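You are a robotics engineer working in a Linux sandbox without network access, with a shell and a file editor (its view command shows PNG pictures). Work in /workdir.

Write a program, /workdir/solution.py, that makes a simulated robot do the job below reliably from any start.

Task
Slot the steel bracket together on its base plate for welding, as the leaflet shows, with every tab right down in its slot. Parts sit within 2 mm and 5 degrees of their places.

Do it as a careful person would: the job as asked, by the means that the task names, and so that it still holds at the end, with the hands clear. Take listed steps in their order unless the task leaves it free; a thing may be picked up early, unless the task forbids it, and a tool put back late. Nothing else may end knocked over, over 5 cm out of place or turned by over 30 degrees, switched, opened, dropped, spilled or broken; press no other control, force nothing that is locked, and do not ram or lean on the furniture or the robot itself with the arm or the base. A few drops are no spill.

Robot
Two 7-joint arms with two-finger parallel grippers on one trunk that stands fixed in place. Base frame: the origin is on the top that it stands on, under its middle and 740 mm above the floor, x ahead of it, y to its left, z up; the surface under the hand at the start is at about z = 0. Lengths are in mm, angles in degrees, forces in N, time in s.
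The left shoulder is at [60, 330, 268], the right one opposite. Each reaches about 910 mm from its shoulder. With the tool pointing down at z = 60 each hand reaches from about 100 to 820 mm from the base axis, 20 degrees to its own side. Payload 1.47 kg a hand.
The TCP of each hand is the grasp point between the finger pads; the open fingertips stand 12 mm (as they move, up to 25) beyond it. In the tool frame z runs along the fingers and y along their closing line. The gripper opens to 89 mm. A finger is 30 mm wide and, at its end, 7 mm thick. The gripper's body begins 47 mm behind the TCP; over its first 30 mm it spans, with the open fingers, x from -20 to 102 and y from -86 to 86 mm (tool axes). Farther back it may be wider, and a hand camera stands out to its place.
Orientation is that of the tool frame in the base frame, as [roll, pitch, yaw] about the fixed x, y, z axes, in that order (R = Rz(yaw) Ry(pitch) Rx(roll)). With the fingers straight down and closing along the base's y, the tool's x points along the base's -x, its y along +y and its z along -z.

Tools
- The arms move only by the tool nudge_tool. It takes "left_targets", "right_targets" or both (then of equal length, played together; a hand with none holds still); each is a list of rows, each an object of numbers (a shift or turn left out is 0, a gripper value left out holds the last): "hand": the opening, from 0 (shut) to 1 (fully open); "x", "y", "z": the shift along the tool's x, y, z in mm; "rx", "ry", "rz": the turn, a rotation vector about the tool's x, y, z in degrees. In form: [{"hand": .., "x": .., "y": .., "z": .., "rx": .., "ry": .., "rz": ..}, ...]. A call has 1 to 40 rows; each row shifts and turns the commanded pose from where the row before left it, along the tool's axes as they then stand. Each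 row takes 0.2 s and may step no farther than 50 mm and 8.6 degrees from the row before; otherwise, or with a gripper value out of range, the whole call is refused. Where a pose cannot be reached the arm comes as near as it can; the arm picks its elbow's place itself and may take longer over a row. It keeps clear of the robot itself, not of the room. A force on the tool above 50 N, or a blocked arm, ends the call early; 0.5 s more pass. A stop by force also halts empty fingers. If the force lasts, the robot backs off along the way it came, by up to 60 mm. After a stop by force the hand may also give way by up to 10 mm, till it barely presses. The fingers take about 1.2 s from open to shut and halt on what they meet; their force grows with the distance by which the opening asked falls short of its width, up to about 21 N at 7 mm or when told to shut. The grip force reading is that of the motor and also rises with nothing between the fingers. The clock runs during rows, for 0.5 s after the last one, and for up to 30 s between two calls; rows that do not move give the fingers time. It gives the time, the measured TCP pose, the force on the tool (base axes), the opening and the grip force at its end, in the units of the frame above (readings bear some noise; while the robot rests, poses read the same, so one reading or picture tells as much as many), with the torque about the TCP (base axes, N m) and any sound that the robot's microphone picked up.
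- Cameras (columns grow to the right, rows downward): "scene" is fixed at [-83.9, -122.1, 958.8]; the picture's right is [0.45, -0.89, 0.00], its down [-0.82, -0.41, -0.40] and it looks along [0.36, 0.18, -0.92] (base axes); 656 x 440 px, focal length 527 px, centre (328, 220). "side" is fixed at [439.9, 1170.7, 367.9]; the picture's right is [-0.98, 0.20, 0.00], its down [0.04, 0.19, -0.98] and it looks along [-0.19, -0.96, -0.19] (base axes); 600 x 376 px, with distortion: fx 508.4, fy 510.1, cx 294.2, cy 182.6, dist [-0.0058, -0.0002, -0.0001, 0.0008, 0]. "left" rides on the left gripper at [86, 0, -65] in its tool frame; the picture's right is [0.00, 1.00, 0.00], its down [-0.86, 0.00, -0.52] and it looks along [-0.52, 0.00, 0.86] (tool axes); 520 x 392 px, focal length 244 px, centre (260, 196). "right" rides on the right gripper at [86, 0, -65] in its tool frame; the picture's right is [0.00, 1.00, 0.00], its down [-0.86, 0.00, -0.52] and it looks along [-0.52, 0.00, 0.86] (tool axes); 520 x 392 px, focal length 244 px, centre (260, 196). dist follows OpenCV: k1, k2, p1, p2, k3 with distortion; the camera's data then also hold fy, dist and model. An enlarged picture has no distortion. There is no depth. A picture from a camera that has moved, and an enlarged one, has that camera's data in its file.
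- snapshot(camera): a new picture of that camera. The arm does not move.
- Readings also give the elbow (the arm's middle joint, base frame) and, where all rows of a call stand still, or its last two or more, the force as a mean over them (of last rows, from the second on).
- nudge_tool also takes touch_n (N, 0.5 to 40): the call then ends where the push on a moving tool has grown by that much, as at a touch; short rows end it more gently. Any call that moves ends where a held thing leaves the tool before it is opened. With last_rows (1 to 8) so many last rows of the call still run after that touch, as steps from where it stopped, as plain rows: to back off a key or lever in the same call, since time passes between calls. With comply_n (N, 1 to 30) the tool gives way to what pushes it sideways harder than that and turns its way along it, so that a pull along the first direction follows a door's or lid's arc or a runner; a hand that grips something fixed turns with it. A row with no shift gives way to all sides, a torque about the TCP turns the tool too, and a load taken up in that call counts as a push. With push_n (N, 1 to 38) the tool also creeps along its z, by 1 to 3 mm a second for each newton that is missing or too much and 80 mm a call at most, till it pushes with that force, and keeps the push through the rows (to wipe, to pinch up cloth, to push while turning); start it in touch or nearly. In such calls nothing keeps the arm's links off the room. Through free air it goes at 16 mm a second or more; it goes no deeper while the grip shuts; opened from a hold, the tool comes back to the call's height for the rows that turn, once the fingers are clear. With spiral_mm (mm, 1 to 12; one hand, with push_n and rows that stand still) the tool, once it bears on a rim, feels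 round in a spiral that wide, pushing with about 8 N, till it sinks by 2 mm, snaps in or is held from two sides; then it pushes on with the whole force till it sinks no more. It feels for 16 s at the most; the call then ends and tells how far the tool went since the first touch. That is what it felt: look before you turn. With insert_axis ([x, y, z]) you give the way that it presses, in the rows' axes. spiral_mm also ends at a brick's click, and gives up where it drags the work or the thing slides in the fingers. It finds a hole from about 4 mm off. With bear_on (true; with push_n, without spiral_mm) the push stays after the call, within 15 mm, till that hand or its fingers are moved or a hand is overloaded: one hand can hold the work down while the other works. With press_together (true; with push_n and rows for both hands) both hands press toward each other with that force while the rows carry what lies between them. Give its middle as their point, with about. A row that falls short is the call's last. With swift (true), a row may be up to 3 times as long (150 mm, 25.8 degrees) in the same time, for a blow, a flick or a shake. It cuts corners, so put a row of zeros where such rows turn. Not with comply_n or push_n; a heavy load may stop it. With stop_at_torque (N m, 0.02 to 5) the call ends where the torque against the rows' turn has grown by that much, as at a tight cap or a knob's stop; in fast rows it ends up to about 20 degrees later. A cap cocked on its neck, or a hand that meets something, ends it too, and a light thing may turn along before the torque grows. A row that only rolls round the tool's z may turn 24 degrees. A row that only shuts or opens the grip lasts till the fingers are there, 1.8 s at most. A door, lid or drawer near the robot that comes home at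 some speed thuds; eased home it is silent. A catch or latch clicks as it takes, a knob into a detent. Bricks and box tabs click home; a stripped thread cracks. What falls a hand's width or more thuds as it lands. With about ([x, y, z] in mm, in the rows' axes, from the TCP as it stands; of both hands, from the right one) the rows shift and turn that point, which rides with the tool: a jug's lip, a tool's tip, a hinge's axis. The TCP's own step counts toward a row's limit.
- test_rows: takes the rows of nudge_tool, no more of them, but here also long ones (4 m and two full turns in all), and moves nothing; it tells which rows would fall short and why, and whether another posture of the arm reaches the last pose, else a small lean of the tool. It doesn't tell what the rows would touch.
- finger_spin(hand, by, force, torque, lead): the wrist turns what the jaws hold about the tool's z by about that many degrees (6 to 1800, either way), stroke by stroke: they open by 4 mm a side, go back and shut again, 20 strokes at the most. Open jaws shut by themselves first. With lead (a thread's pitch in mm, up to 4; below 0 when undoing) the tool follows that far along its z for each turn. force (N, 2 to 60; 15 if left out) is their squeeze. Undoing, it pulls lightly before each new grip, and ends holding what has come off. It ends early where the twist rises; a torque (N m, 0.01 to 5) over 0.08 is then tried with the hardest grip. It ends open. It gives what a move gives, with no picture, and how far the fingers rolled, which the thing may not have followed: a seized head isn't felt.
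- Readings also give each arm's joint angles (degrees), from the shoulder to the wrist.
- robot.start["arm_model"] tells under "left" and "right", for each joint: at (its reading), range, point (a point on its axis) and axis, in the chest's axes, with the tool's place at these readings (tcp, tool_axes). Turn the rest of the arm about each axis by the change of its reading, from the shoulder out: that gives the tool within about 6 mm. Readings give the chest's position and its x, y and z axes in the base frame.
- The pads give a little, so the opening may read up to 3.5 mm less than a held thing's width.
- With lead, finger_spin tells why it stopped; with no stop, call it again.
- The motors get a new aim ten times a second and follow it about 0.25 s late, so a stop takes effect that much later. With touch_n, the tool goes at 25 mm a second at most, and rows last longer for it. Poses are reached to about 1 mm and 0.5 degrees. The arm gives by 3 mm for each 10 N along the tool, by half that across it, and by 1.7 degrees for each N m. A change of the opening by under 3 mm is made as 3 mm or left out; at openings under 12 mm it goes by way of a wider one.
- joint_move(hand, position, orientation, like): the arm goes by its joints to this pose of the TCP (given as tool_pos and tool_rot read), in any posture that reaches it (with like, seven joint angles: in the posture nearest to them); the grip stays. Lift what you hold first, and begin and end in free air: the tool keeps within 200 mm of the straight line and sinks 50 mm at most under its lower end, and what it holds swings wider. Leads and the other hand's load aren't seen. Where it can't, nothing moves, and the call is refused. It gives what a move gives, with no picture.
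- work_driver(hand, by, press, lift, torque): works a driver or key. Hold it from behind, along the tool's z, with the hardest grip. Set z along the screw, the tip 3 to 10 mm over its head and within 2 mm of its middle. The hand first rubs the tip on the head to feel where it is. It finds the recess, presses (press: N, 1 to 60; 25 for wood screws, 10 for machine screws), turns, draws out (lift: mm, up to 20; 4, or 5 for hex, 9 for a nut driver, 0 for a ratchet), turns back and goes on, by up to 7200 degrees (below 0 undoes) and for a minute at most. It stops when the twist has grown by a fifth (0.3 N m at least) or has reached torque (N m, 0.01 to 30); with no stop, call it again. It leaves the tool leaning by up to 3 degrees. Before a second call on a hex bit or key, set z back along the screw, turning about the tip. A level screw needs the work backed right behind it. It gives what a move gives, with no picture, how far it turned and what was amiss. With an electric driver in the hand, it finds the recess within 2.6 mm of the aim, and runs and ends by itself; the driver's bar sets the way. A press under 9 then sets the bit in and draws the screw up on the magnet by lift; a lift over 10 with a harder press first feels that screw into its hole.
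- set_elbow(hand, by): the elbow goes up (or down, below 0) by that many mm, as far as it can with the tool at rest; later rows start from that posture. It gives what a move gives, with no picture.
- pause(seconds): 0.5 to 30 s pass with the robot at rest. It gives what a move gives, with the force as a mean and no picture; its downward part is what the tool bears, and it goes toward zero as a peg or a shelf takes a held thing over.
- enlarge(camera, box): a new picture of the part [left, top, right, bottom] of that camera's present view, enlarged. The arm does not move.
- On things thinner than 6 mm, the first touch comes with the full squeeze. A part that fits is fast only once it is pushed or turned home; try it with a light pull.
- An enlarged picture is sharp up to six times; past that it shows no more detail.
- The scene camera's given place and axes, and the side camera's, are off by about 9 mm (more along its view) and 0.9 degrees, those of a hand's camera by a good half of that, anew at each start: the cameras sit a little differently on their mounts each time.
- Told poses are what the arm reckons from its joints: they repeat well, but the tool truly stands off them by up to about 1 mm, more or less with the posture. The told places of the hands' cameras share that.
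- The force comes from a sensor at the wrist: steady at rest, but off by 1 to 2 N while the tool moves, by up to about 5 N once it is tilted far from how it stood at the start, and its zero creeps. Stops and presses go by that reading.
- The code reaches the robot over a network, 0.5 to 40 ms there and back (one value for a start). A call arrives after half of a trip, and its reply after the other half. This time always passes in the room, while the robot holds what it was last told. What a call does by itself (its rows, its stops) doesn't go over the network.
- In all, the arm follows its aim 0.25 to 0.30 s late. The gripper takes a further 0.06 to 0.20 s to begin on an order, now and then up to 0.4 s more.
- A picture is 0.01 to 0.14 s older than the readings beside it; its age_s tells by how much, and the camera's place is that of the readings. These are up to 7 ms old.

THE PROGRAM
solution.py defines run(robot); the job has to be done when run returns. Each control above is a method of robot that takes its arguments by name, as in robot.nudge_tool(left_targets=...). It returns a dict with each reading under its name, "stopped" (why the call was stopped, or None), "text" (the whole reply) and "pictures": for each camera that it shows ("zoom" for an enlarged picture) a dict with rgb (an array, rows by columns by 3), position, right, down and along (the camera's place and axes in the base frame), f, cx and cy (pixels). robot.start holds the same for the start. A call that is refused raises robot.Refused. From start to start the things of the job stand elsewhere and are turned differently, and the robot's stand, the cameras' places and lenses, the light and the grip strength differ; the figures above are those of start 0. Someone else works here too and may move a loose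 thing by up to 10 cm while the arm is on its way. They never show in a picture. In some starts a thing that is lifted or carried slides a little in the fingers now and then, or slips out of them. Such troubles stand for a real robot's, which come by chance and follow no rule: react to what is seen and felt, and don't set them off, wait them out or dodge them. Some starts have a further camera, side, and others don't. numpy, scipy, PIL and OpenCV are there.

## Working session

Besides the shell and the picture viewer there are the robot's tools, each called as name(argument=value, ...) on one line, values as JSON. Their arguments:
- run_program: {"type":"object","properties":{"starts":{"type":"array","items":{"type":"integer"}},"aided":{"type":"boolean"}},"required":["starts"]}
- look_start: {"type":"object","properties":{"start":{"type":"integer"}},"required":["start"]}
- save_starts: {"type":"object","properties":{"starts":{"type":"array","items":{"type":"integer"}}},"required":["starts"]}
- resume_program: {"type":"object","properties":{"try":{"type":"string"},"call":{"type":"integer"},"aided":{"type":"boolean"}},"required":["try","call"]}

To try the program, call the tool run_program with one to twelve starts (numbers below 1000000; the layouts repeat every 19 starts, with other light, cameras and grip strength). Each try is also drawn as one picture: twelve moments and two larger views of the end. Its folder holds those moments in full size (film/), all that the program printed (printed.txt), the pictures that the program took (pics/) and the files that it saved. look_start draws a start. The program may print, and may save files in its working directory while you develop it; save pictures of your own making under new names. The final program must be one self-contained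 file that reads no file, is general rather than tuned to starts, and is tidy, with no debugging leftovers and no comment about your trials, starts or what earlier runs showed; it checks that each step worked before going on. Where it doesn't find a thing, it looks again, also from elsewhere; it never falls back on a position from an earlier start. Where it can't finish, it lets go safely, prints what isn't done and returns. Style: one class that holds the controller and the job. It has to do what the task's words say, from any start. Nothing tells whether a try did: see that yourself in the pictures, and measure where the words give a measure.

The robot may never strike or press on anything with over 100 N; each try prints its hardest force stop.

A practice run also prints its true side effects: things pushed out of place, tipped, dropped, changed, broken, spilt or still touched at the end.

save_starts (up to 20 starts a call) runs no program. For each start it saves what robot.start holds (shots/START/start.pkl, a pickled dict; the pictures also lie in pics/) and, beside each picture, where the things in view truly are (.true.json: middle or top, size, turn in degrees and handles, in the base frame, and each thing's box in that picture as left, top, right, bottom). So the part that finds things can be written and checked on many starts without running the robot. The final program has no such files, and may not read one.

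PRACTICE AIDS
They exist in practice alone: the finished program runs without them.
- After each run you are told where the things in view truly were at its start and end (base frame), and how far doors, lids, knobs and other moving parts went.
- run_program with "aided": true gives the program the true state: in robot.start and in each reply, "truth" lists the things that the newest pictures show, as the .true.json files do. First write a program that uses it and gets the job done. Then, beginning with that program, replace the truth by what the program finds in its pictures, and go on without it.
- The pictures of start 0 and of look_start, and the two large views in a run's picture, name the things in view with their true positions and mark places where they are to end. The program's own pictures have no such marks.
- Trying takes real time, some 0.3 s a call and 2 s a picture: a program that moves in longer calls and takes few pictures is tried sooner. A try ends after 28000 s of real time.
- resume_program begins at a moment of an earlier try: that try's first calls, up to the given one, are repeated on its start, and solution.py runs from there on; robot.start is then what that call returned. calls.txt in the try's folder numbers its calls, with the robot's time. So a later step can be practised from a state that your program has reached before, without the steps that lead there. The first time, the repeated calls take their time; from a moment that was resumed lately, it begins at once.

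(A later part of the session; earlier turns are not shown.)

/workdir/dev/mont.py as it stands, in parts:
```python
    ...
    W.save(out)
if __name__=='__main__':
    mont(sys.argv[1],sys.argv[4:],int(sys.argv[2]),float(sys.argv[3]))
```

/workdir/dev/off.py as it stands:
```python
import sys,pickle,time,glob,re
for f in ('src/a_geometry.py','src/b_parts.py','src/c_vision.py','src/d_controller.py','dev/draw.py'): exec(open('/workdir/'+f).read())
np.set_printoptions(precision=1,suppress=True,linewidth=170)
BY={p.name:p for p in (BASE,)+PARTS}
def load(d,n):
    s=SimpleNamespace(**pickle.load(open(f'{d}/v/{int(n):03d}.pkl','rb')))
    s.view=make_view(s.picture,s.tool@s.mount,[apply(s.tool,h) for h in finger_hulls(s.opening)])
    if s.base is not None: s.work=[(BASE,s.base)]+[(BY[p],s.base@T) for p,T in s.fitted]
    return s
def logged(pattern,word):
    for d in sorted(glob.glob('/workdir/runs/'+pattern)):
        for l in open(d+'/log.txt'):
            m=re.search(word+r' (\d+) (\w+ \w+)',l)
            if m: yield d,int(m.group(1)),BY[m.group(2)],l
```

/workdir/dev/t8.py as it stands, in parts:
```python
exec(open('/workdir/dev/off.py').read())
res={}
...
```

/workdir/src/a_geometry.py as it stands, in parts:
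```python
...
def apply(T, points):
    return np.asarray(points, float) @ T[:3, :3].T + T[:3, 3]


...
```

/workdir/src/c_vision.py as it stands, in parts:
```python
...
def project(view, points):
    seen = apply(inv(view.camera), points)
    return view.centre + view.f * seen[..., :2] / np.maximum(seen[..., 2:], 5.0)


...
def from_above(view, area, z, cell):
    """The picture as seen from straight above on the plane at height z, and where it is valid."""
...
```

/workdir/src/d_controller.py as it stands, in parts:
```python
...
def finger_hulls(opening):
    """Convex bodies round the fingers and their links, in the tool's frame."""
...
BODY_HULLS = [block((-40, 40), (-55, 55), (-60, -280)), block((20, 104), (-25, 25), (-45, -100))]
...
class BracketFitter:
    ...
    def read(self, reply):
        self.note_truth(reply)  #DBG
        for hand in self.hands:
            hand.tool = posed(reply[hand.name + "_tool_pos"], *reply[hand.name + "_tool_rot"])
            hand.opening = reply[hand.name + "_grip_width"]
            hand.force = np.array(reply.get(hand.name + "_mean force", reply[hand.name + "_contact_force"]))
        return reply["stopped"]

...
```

View /tmp/a.png

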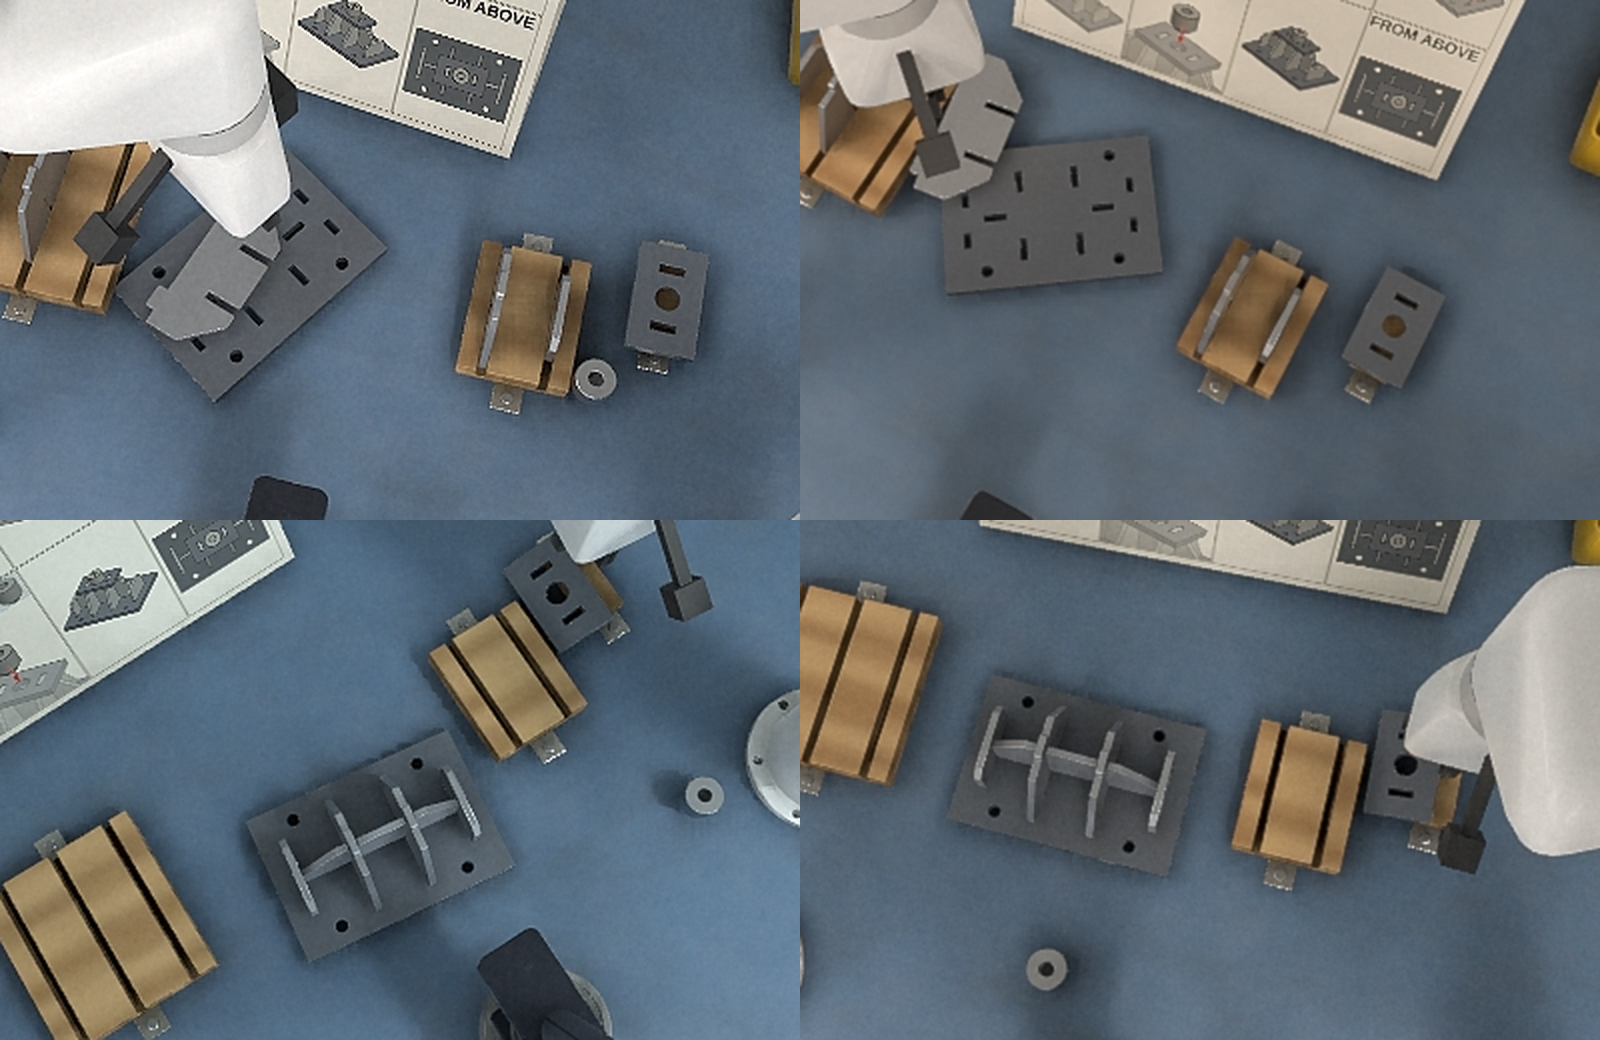

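View /tmp/b.png

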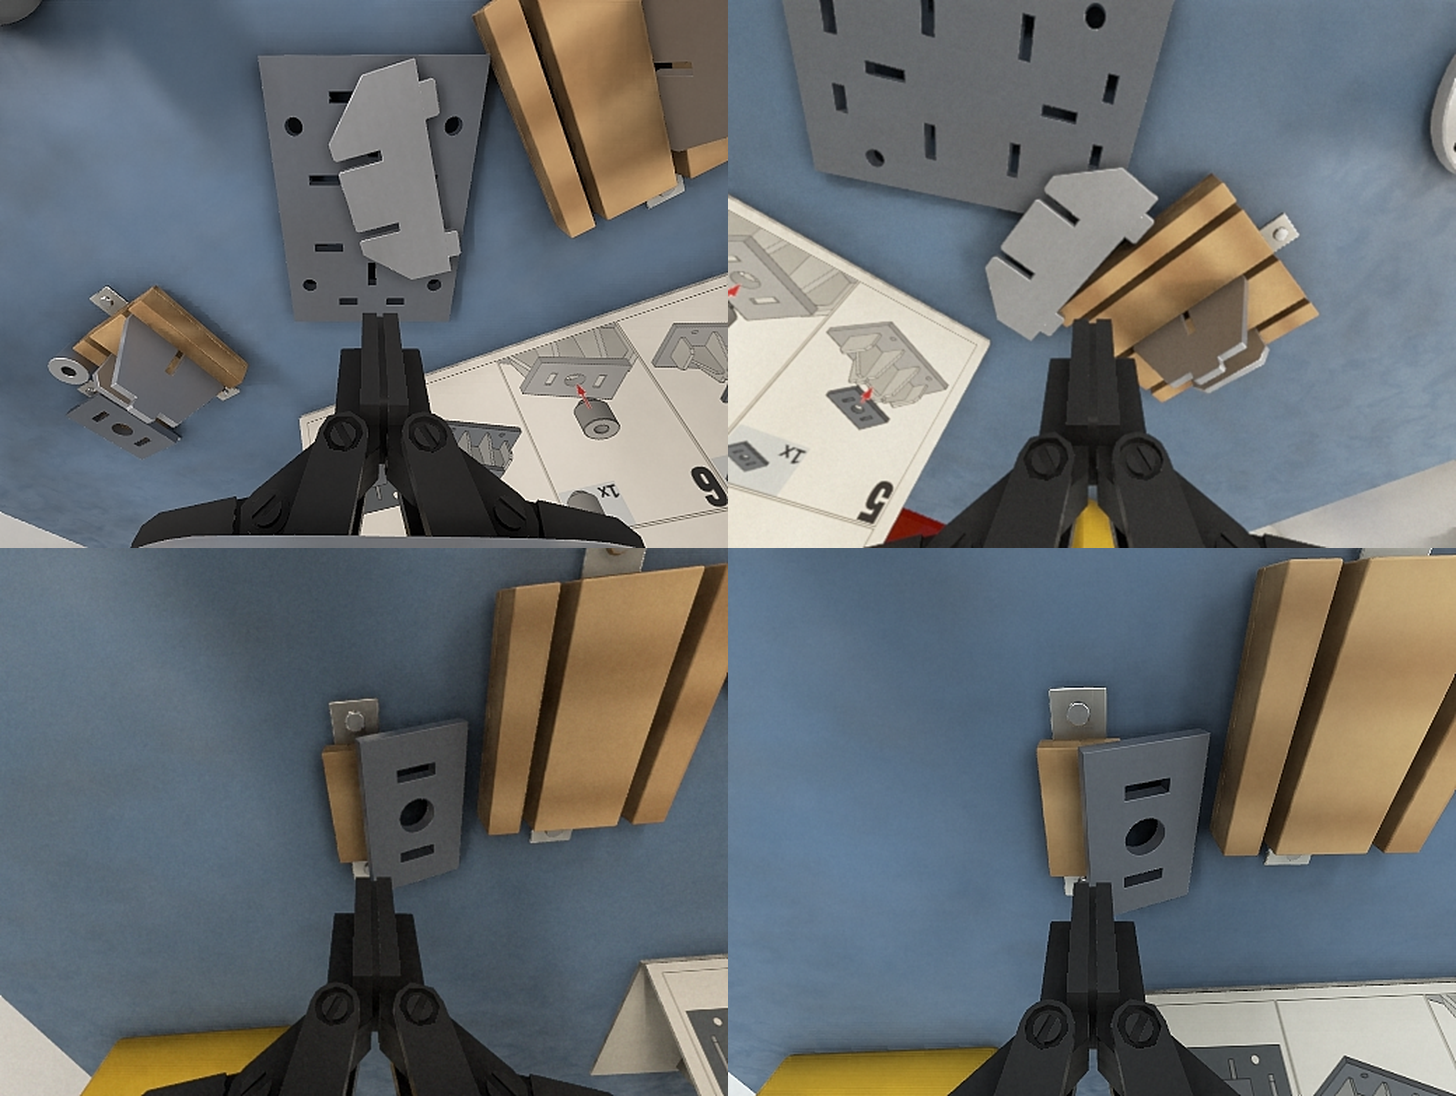

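```bash
cd /workdir && ls shots | tr '\n' ' '; python3 - <<'P'
import json,glob
t=json.load(open('shots/0/pics/000_scene.true.json'))
for x in (t if isinstance(t,list) else t.get('things',t)): print(x)
for s in range(19):
    seen={}
    for f in glob.glob(f'shots/{s}/pics/*.true.json'):
        t=json.load(open(f))
        for x in (t if isinstance(t,list) else t['things']):
            seen[(x['name'],tuple(x['centre']))]=x
    print(s,' | '.join(f"{k[0].split()[0][:4]}{k[0].split()[-1][:2]} {int(k[1][0])},{int(k[1][1])},{int(v['yaw'])}" for k,v in sorted(seen.items()) if k[0] not in('leaflet','arc screen','parts bin')))
P
```

```text
0 1 10 11 12 13 14 15 16 17 18 2 3 4 5 6 7 8 9 {'name': 'slotted base plate', 'centre': [199.0, 29.0, 5.0], 'size': [190.0, 130.0, 10.0], 'yaw': 83.0, 'tilt': 0, 'foot_top_z': [0.0, 10.0], 'box': [269, 213, 390, 321]}
{'name': 'long web', 'centre': [260.0, 215.0, 40.0], 'size': [140.0, 6.0, 69.0], 'yaw': 0.0, 'tilt': 0, 'foot_top_z': [6.0, 75.0], 'box': [238, 162, 277, 227]}
{'name': 'cross rib', 'centre': [260.0, 265.0, 44.0], 'size': [100.0, 6.0, 76.0], 'yaw': 0.0, 'tilt': 0, 'foot_top_z': [6.0, 83.0], 'box': [222, 162, 250, 208]}
{'name': 'end plate', 'centre': [260.0, 315.0, 29.0], 'size': [64.0, 6.0, 45.0], 'yaw': 0.0, 'tilt': 0, 'foot_top_z': [6.0, 51.0], 'box': [203, 158, 225, 191]}
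{'name': 'cross rib', 'centre': [260.0, -115.0, 44.0], 'size': [100.0, 6.0, 76.0], 'yaw': 0.0, 'tilt': 0, 'foot_top_z': [6.0, 83.0], 'box': [400, 243, 425, 291]}
{'name': 'end plate', 'centre': [260.0, -165.0, 29.0], 'size': [64.0, 6.0, 45.0], 'yaw': 0.0, 'tilt': 0, 'foot_top_z': [6.0, 51.0], 'box': [429, 259, 448, 295]}
{'name': 'top plate', 'centre': [300.0, -247.0, 16.0], 'size': [92.0, 56.0, 8.0], 'yaw': -6.0, 'tilt': 0, 'foot_top_z': [12.0, 20.0], 'box': [461, 252, 511, 308]}
{'name': 'round boss', 'centre': [87.0, -220.0, 15.0], 'size': [32.0, 32.0, 29.0], 'yaw': 50.0, 'tilt': 0, 'foot_top_z': [0.0, 29.0], 'box': [419, 369, 440, 390]}
{'name': 'leaflet', 'centre': [548.0, 167.0, 133.0], 'size': [420.0, 193.0, 265.0], 'yaw': -88.0, 'tilt': 0, 'foot_top_z': [0.0, 265.0], 'box': [238, 0, 473, 172]}
{'name': 'parts bin', 'centre': [600.0, -420.0, 35.0], 'size': [200.0, 140.0, 70.0], 'yaw': -87.0, 'tilt': 0, 'foot_top_z': [0.0, 70.0], 'box': [563, 132, 656, 234]}
{'name': 'arc screen', 'centre': [780.0, 50.0, 194.0], 'size': [440.0, 1440.0, 1867.0], 'yaw': 0.0, 'tilt': 0, 'foot_top_z': [-740.0, 1127.0], 'box': [393, 0, 656, 150]}
0 crosri 260,-115,0 | crosri 260,265,0 | endpl 260,-165,0 | endpl 260,315,0 | longwe 260,215,0 | rounbo 87,-220,50 | slotpl 199,29,83 | toppl 300,-247,-6
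1 crosri 310,-65,0 | crosri 310,315,0 | endpl 310,-115,0 | endpl 310,365,0 | longwe 310,265,0 | rounbo 431,118,106 | slotpl 240,79,162 | toppl 350,-200,0
2 crosri 310,-65,0 | crosri 310,315,0 | endpl 310,-115,0 | endpl 310,365,0 | longwe 310,265,0 | rounbo 121,74,91 | slotpl 284,95,-91 | toppl 357,-196,-1
3 crosri 310,-65,0 | crosri 310,315,0 | endpl 310,-115,0 | endpl 310,365,0 | longwe 310,265,0 | rounbo 159,-216,-166 | slotpl 310,112,124 | toppl 359,-201,-1
4 crosri 210,-165,0 | crosri 210,215,0 | endpl 210,-215,0 | endpl 210,265,0 | longwe 210,165,0 | rounbo 111,-124,147 | slotpl 280,-40,-166 | toppl 250,-300,0
5 crosri 310,-65,0 | crosri 310,315,0 | endpl 310,-115,0 | endpl 310,365,0 | longwe 310,265,0 | rounbo 99,-185,159 | slotpl 353,116,-101 | toppl 350,-204,0
6 crosri 310,-65,0 | crosri 310,315,0 | endpl 310,-115,0 | endpl 310,365,0 | longwe 310,265,0 | rounbo 366,-322,-57 | slotpl 238,86,-25 | toppl 350,-200,0
7 crosri 260,-65,0 | crosri 260,315,0 | endpl 260,-115,0 | endpl 260,365,0 | longwe 260,265,0 | rounbo 248,-322,13 | slotpl 250,108,123 | toppl 304,-204,1
8 crosri 260,-115,0 | crosri 260,265,0 | endpl 260,-165,0 | endpl 260,315,0 | longwe 260,215,0 | rounbo 151,-227,101 | slotpl 213,45,-16 | toppl 298,-245,0
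9 crosri 310,-65,0 | crosri 310,315,0 | endpl 310,-115,0 | endpl 310,365,0 | longwe 310,265,0 | rounbo 427,64,30 | slotpl 245,128,-173 | toppl 355,-202,-4
10 crosri 310,-65,0 | crosri 310,315,0 | endpl 310,-115,0 | endpl 310,365,0 | longwe 310,265,0 | rounbo 167,-204,-112 | slotpl 238,83,-83 | toppl 350,-200,0
11 crosri 310,-65,0 | crosri 310,315,0 | endpl 310,-115,0 | endpl 310,365,0 | longwe 310,265,0 | rounbo 238,-144,150 | slotpl 291,98,-59 | toppl 345,-205,7
12 crosri 260,-115,0 | crosri 260,265,0 | endpl 260,-165,0 | endpl 260,315,0 | longwe 260,215,0 | rounbo 379,-88,-86 | slotpl 202,57,-134 | toppl 300,-250,0
13 crosri 260,-115,0 | crosri 260,265,0 | endpl 260,-165,0 | endpl 260,315,0 | longwe 260,215,0 | rounbo 136,-180,-166 | slotpl 260,79,-56 | toppl 300,-250,0
14 crosri 260,-115,0 | crosri 260,265,0 | endpl 260,-165,0 | endpl 260,315,0 | longwe 260,215,0 | rounbo 420,-303,11 | slotpl 224,46,66 | toppl 300,-250,0
15 crosri 260,-115,0 | crosri 260,265,0 | endpl 260,-165,0 | endpl 260,315,0 | longwe 260,215,0 | rounbo 218,-203,96 | slotpl 250,88,-33 | toppl 300,-250,0
16 crosri 260,-115,0 | crosri 260,265,0 | endpl 260,-165,0 | endpl 260,315,0 | longwe 260,215,0 | rounbo 266,-317,-165 | slotpl 276,18,-12 | toppl 300,-250,0
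17 crosri 310,-65,0 | crosri 310,315,0 | endpl 310,-115,0 | endpl 310,365,0 | longwe 310,265,0 | rounbo 160,-202,-31 | slotpl 318,97,127 | toppl 350,-200,0
18 crosri 260,-115,0 | crosri 260,265,0 | endpl 260,-165,0 | endpl 260,315,0 | longwe 260,215,0 | rounbo 434,-122,9 | slotpl 224,32,148 | toppl 300,-250,0
```

```bash
cd /workdir && cat dev/draw.py; grep -n "spot\|confirm" runs/014_start19/log.txt | tail -12 | cut -c1-200; ls runs/014_start19/v | tail -50 | tr '\n' ' '
```

```text
import numpy as np, cv2
def draw(view,items,s=2,gain=1.0):
    im=cv2.resize(np.clip(view.rgb*gain*(0.7+0.3*view.clear[...,None])+np.array([40,0,0])*(1-view.clear[...,None]),0,255).astype(np.uint8),None,fx=s,fy=s,interpolation=cv2.INTER_CUBIC)
    cols=[(255,0,0),(0,255,0),(255,255,0),(255,0,255),(0,255,255),(255,128,0)]
    for k,it in enumerate(items):
        _,px,_=outline(view,*it)
        for u,v in px:
            cv2.circle(im,(int(((u+.5)*s-.5)*16),int(((v+.5)*s-.5)*16)),9,cols[k%6],-1,cv2.LINE_AA,4)
    return im[:,:,::-1].copy()
306:527 confirm 92 top plate 0.60 [ 303.61 -221.93   11.37   -0.39   -0.29    1.47] (2, array([0.59, 1.09, 2.37]), 1.5, 19)
310:530 confirm 93 top plate 0.45 [ 301.62 -221.09   11.9    -0.01   -0.02 -178.57] (3, array([-1.38,  1.91,  2.9 ]), 1.4, 19)
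316:543 spot top plate 0.66(3) 0.48(89) 0.45(462) 0.43(512) 0.40(468) 0.40(517)
319:550 confirm 98 top plate 0.60 [ 303.16 -222.45   11.8     0.24    0.05    0.79] (2, array([0.16, 0.53, 2.8 ]), 0.8, 19)
323:554 confirm 99 top plate 0.39 [ 302.49 -221.93   11.86    0.08   -0.02 -176.7 ] (3, array([-0.51,  1.08,  2.86]), 3.3, 19)
329:567 spot top plate 0.61(6) 0.47(90) 0.46(468) 0.40(462) 0.44(517) 0.40(513)
332:574 confirm 104 top plate 0.53 [ 303.35 -220.26   14.61   -1.04    0.22   -0.37] (6, array([0.36, 2.82, 5.61]), -0.4, 19)
334:576 confirm 105 top plate 0.44 [ 270.09 -138.02   11.78    5.      0.06    0.11] (90, array([-32.91,  84.63,   2.76]), 0.1, 19)
337:582 confirm 106 top plate 0.45 [230.92 239.75  15.16   1.16   0.04  -0.81] (468, array([-72.08, 462.67,   6.16]), -0.8, 19)
343:596 spot top plate 0.53(3) 0.44(469) 0.39(89) 0.46(519) 0.38(514) 0.44(99)
345:600 confirm 111 top plate 0.58 [ 303.14 -222.65   11.51   -0.73   -0.21    0.88] (2, array([0.13, 0.4 , 2.51]), 0.9, 19)
349:604 confirm 112 top plate 0.41 [ 302.37 -221.67   11.88    0.23   -0.01 -177.53] (3, array([-0.63,  1.34,  2.88]), 2.5, 19)
080.jpg 080.pkl 081.pkl 082.pkl 083.pkl 084.pkl 085.jpg 085.pkl 086.jpg 086.pkl 087.jpg 087.pkl 088.pkl 089.pkl 090.pkl 091.pkl 092.jpg 092.pkl 093.jpg 093.pkl 094.pkl 095.pkl 096.pkl 097.pkl 098.jpg 098.pkl 099.jpg 099.pkl 100.pkl 101.pkl 102.pkl 103.pkl 104.jpg 104.pkl 105.jpg 105.pkl 106.jpg 106.pkl 107.pkl 108.pkl 109.pkl 110.pkl 111.jpg 111.pkl 112.jpg 112.pkl 113.pkl 114.pkl 115.pkl 116.pkl 
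```

```bash
cd /workdir && cat > dev/r1.py <<'P'
exec(open('/workdir/dev/off.py').read())
d='runs/014_start19'
ims=[]
for n,area,z in ((105,(190,390,-290,-80),24),(106,(170,370,170,380),24)):
    s=load(d,n)
    print(s.hand,s.view.camera[:3,3],s.picture['f'])
    rgb,valid=from_above(s.view,area,z,0.25)
    im=np.clip(rgb,0,255).astype(np.uint8).copy()
    for x in range(area[0],area[1],10):
        cv2.line(im,(int((x-area[0])*4),0),(int((x-area[0])*4),8),(255,0,0),1)
        if x%20==0: cv2.putText(im,str(x),(int((x-area[0])*4)-12,22),0,0.4,(255,255,0),1)
    for y in range(area[2],area[3],10):
        cv2.line(im,(0,int((y-area[2])*4)),(8,int((y-area[2])*4)),(255,0,0),1)
        if y%20==0: cv2.putText(im,str(y),(10,int((y-area[2])*4)+4),0,0.4,(255,255,0),1)
    ims.append(im)
cv2.imwrite('/tmp/a.png',np.hstack(ims)[:,:,::-1])
P
python3 dev/r1.py
```

```text
right [ 233.7 -120.3  303.7] 891.7
left [197.6 207.9 292.7] 844.7
```

View /tmp/a.png

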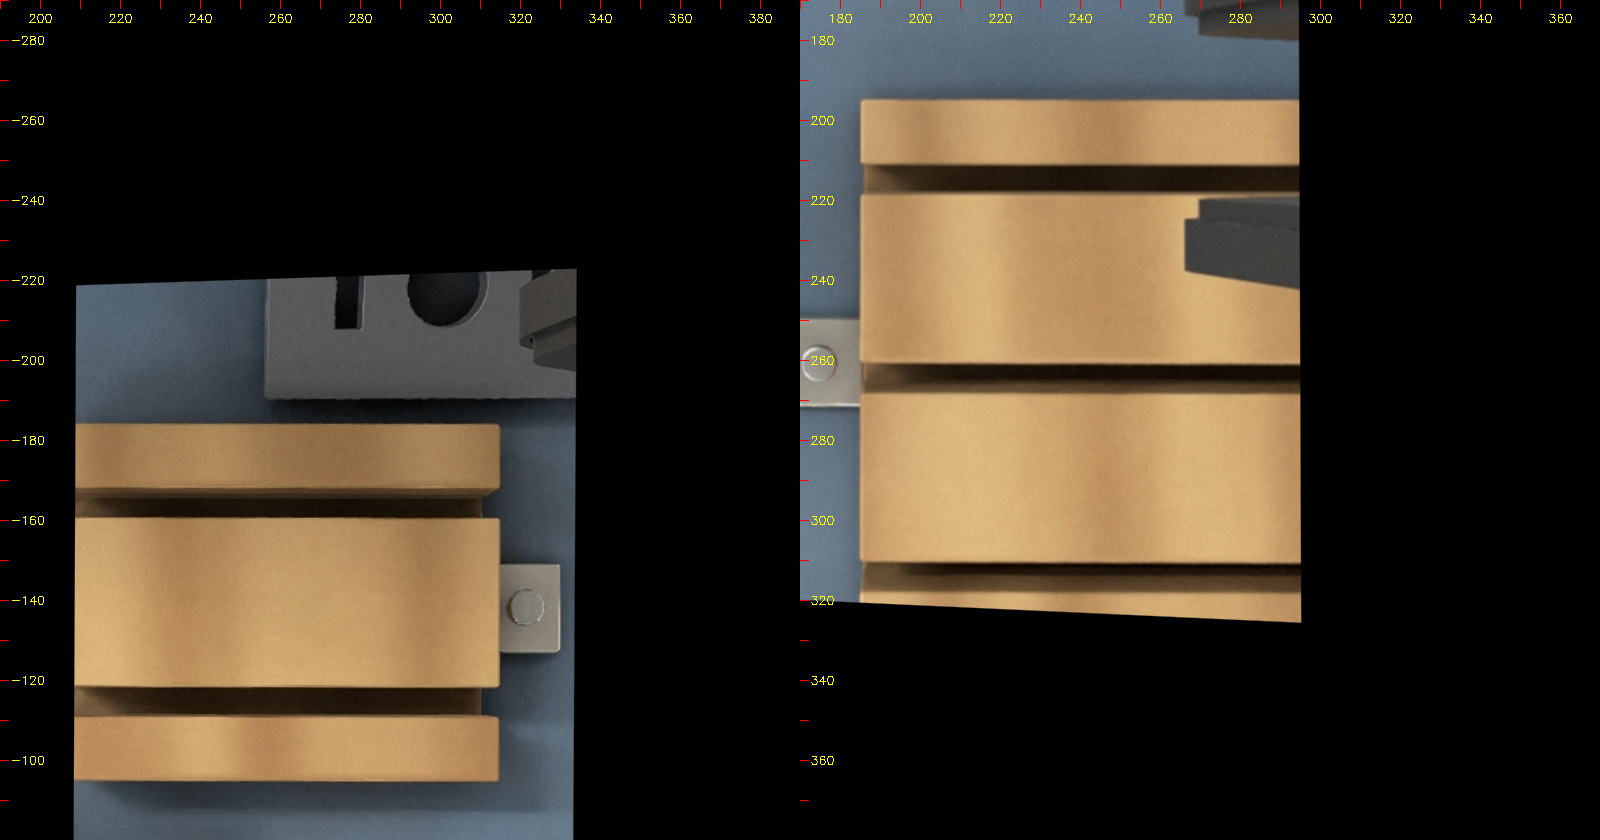

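```bash
cd /workdir && cat > dev/r2.py <<'P'
exec(open('/workdir/dev/off.py').read())
import json
def grid(view,area,z,k=4):
    rgb,valid=from_above(view,area,z,1/k)
    im=np.clip(rgb,0,255).astype(np.uint8).copy()
    for x in range(area[0],area[1],10):
        cv2.line(im,(int((x-area[0])*k),0),(int((x-area[0])*k),8),(255,0,0),1)
        if x%20==0: cv2.putText(im,str(x),(int((x-area[0])*k)-12,22),0,0.4,(255,255,0),1)
    for y in range(area[2],area[3],10):
        cv2.line(im,(0,int((y-area[2])*k)),(8,int((y-area[2])*k)),(255,0,0),1)
        if y%20==0: cv2.putText(im,str(y),(10,int((y-area[2])*k)+4),0,0.4,(255,255,0),1)
    return im
if __name__=='__main__':
    ims=[]
    s=load('runs/014_start19',108)
    for n in (107,108,109,110):
        s=load('runs/014_start19',n); print(n,s.hand,s.view.camera[:3,3])
    s=load('runs/014_start19',110); ims.append(grid(s.view,(230,380,-300,-170),12,5))
    s=load('runs/014_start19',112); ims.append(grid(s.view,(230,380,-300,-170),12,5))
    cv2.imwrite('/tmp/a.png',np.hstack(ims)[:,:,::-1])
P
python3 dev/r2.py; ls runs/014_start12/v/*.jpg | tail -22 | tr '\n' ' '; grep -n " sight " runs/014_start12/log.txt | cut -c1-60 | tail -8
```

```text
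107 left [165.8  82.3 322.2]
108 left [165.6 243.3 322.5]
109 right [160.3 -82.7 333.8]
110 right [ 160.7 -242.8  334.1]
runs/014_start12/v/061.jpg runs/014_start12/v/062.jpg runs/014_start12/v/063.jpg runs/014_start12/v/064.jpg runs/014_start12/v/065.jpg runs/014_start12/v/066.jpg runs/014_start12/v/067.jpg runs/014_start12/v/068.jpg runs/014_start12/v/069.jpg runs/014_start12/v/070.jpg runs/014_start12/v/071.jpg runs/014_start12/v/072.jpg runs/014_start12/v/073.jpg runs/014_start12/v/074.jpg runs/014_start12/v/076.jpg runs/014_start12/v/077.jpg runs/014_start12/v/078.jpg runs/014_start12/v/079.jpg runs/014_start12/v/080.jpg runs/014_start12/v/081.jpg runs/014_start12/v/082.jpg runs/014_start12/v/083.jpg 184:304 sight 50 end plate held 0.80 [ 0.53 -0.34  0.6  -0.1
188:310 sight 52 end plate held 0.75 [ 0.34 -0.09  0.44  0.1
225:371 sight 59 end plate held 0.66 [-0.17  0.1   0.04 -0.2
229:376 sight 61 end plate held 0.68 [ 0.39  0.12  0.1  -0.2
261:436 sight 68 top plate held 0.68 [-0.06 -0.03  0.41 -0.2
266:439 sight 70 top plate held 0.58 [-0.06 -0.03  0.37 -0.2
300:497 sight 78 round boss held 0.75 [ 0.43  0.05  1.36 -0.
304:500 sight 80 round boss held 0.75 [ 0.66  0.05  1.48 -0.
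```

View /tmp/a.png

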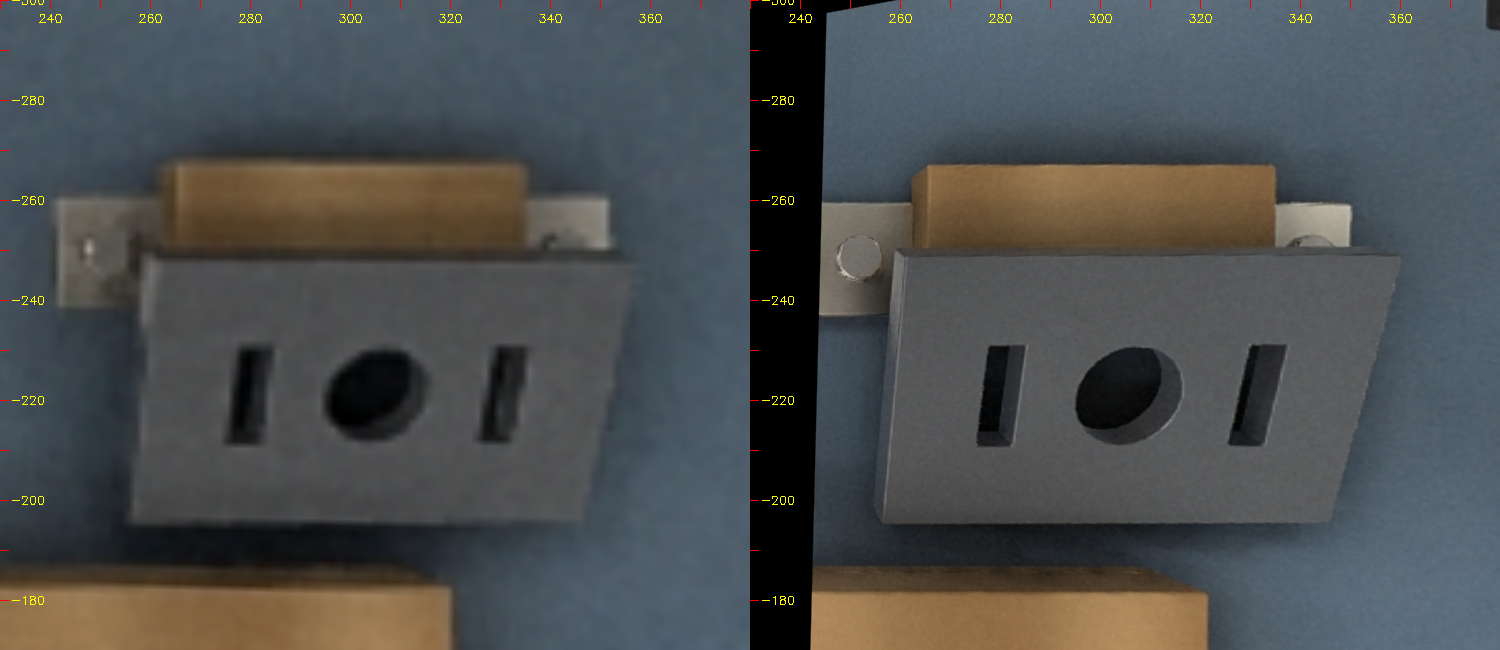

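```bash
cd /workdir && cat > dev/r3.py <<'P'
exec(open('/workdir/dev/off.py').read())
d='runs/014_start12'
ims=[]
for n in (16,69,79,51):
    a=load(d,n-1); s=load(d,n)
    im=cv2.resize(np.clip(s.view.rgb*1.6,0,255).astype(np.uint8),None,fx=1.5,fy=1.5,interpolation=cv2.INTER_CUBIC)
    for h in finger_hulls(a.opening)+BODY_HULLS:
        px=project(s.view,apply(a.tool,h))
        cv2.polylines(im,[cv2.convexHull(np.round((px+.5)*1.5-.5).astype(np.int32))],True,(255,0,0),1)
    ims.append(im); print(n,a.hand,s.hand,a.opening)
cv2.imwrite('/tmp/a.png',np.vstack([np.hstack(ims[:2]),np.hstack(ims[2:])])[:,:,::-1])
P
python3 dev/r3.py
```

```text
16 left right 5.9
69 right left 56.0
79 right left 31.1
51 right left 5.9
```

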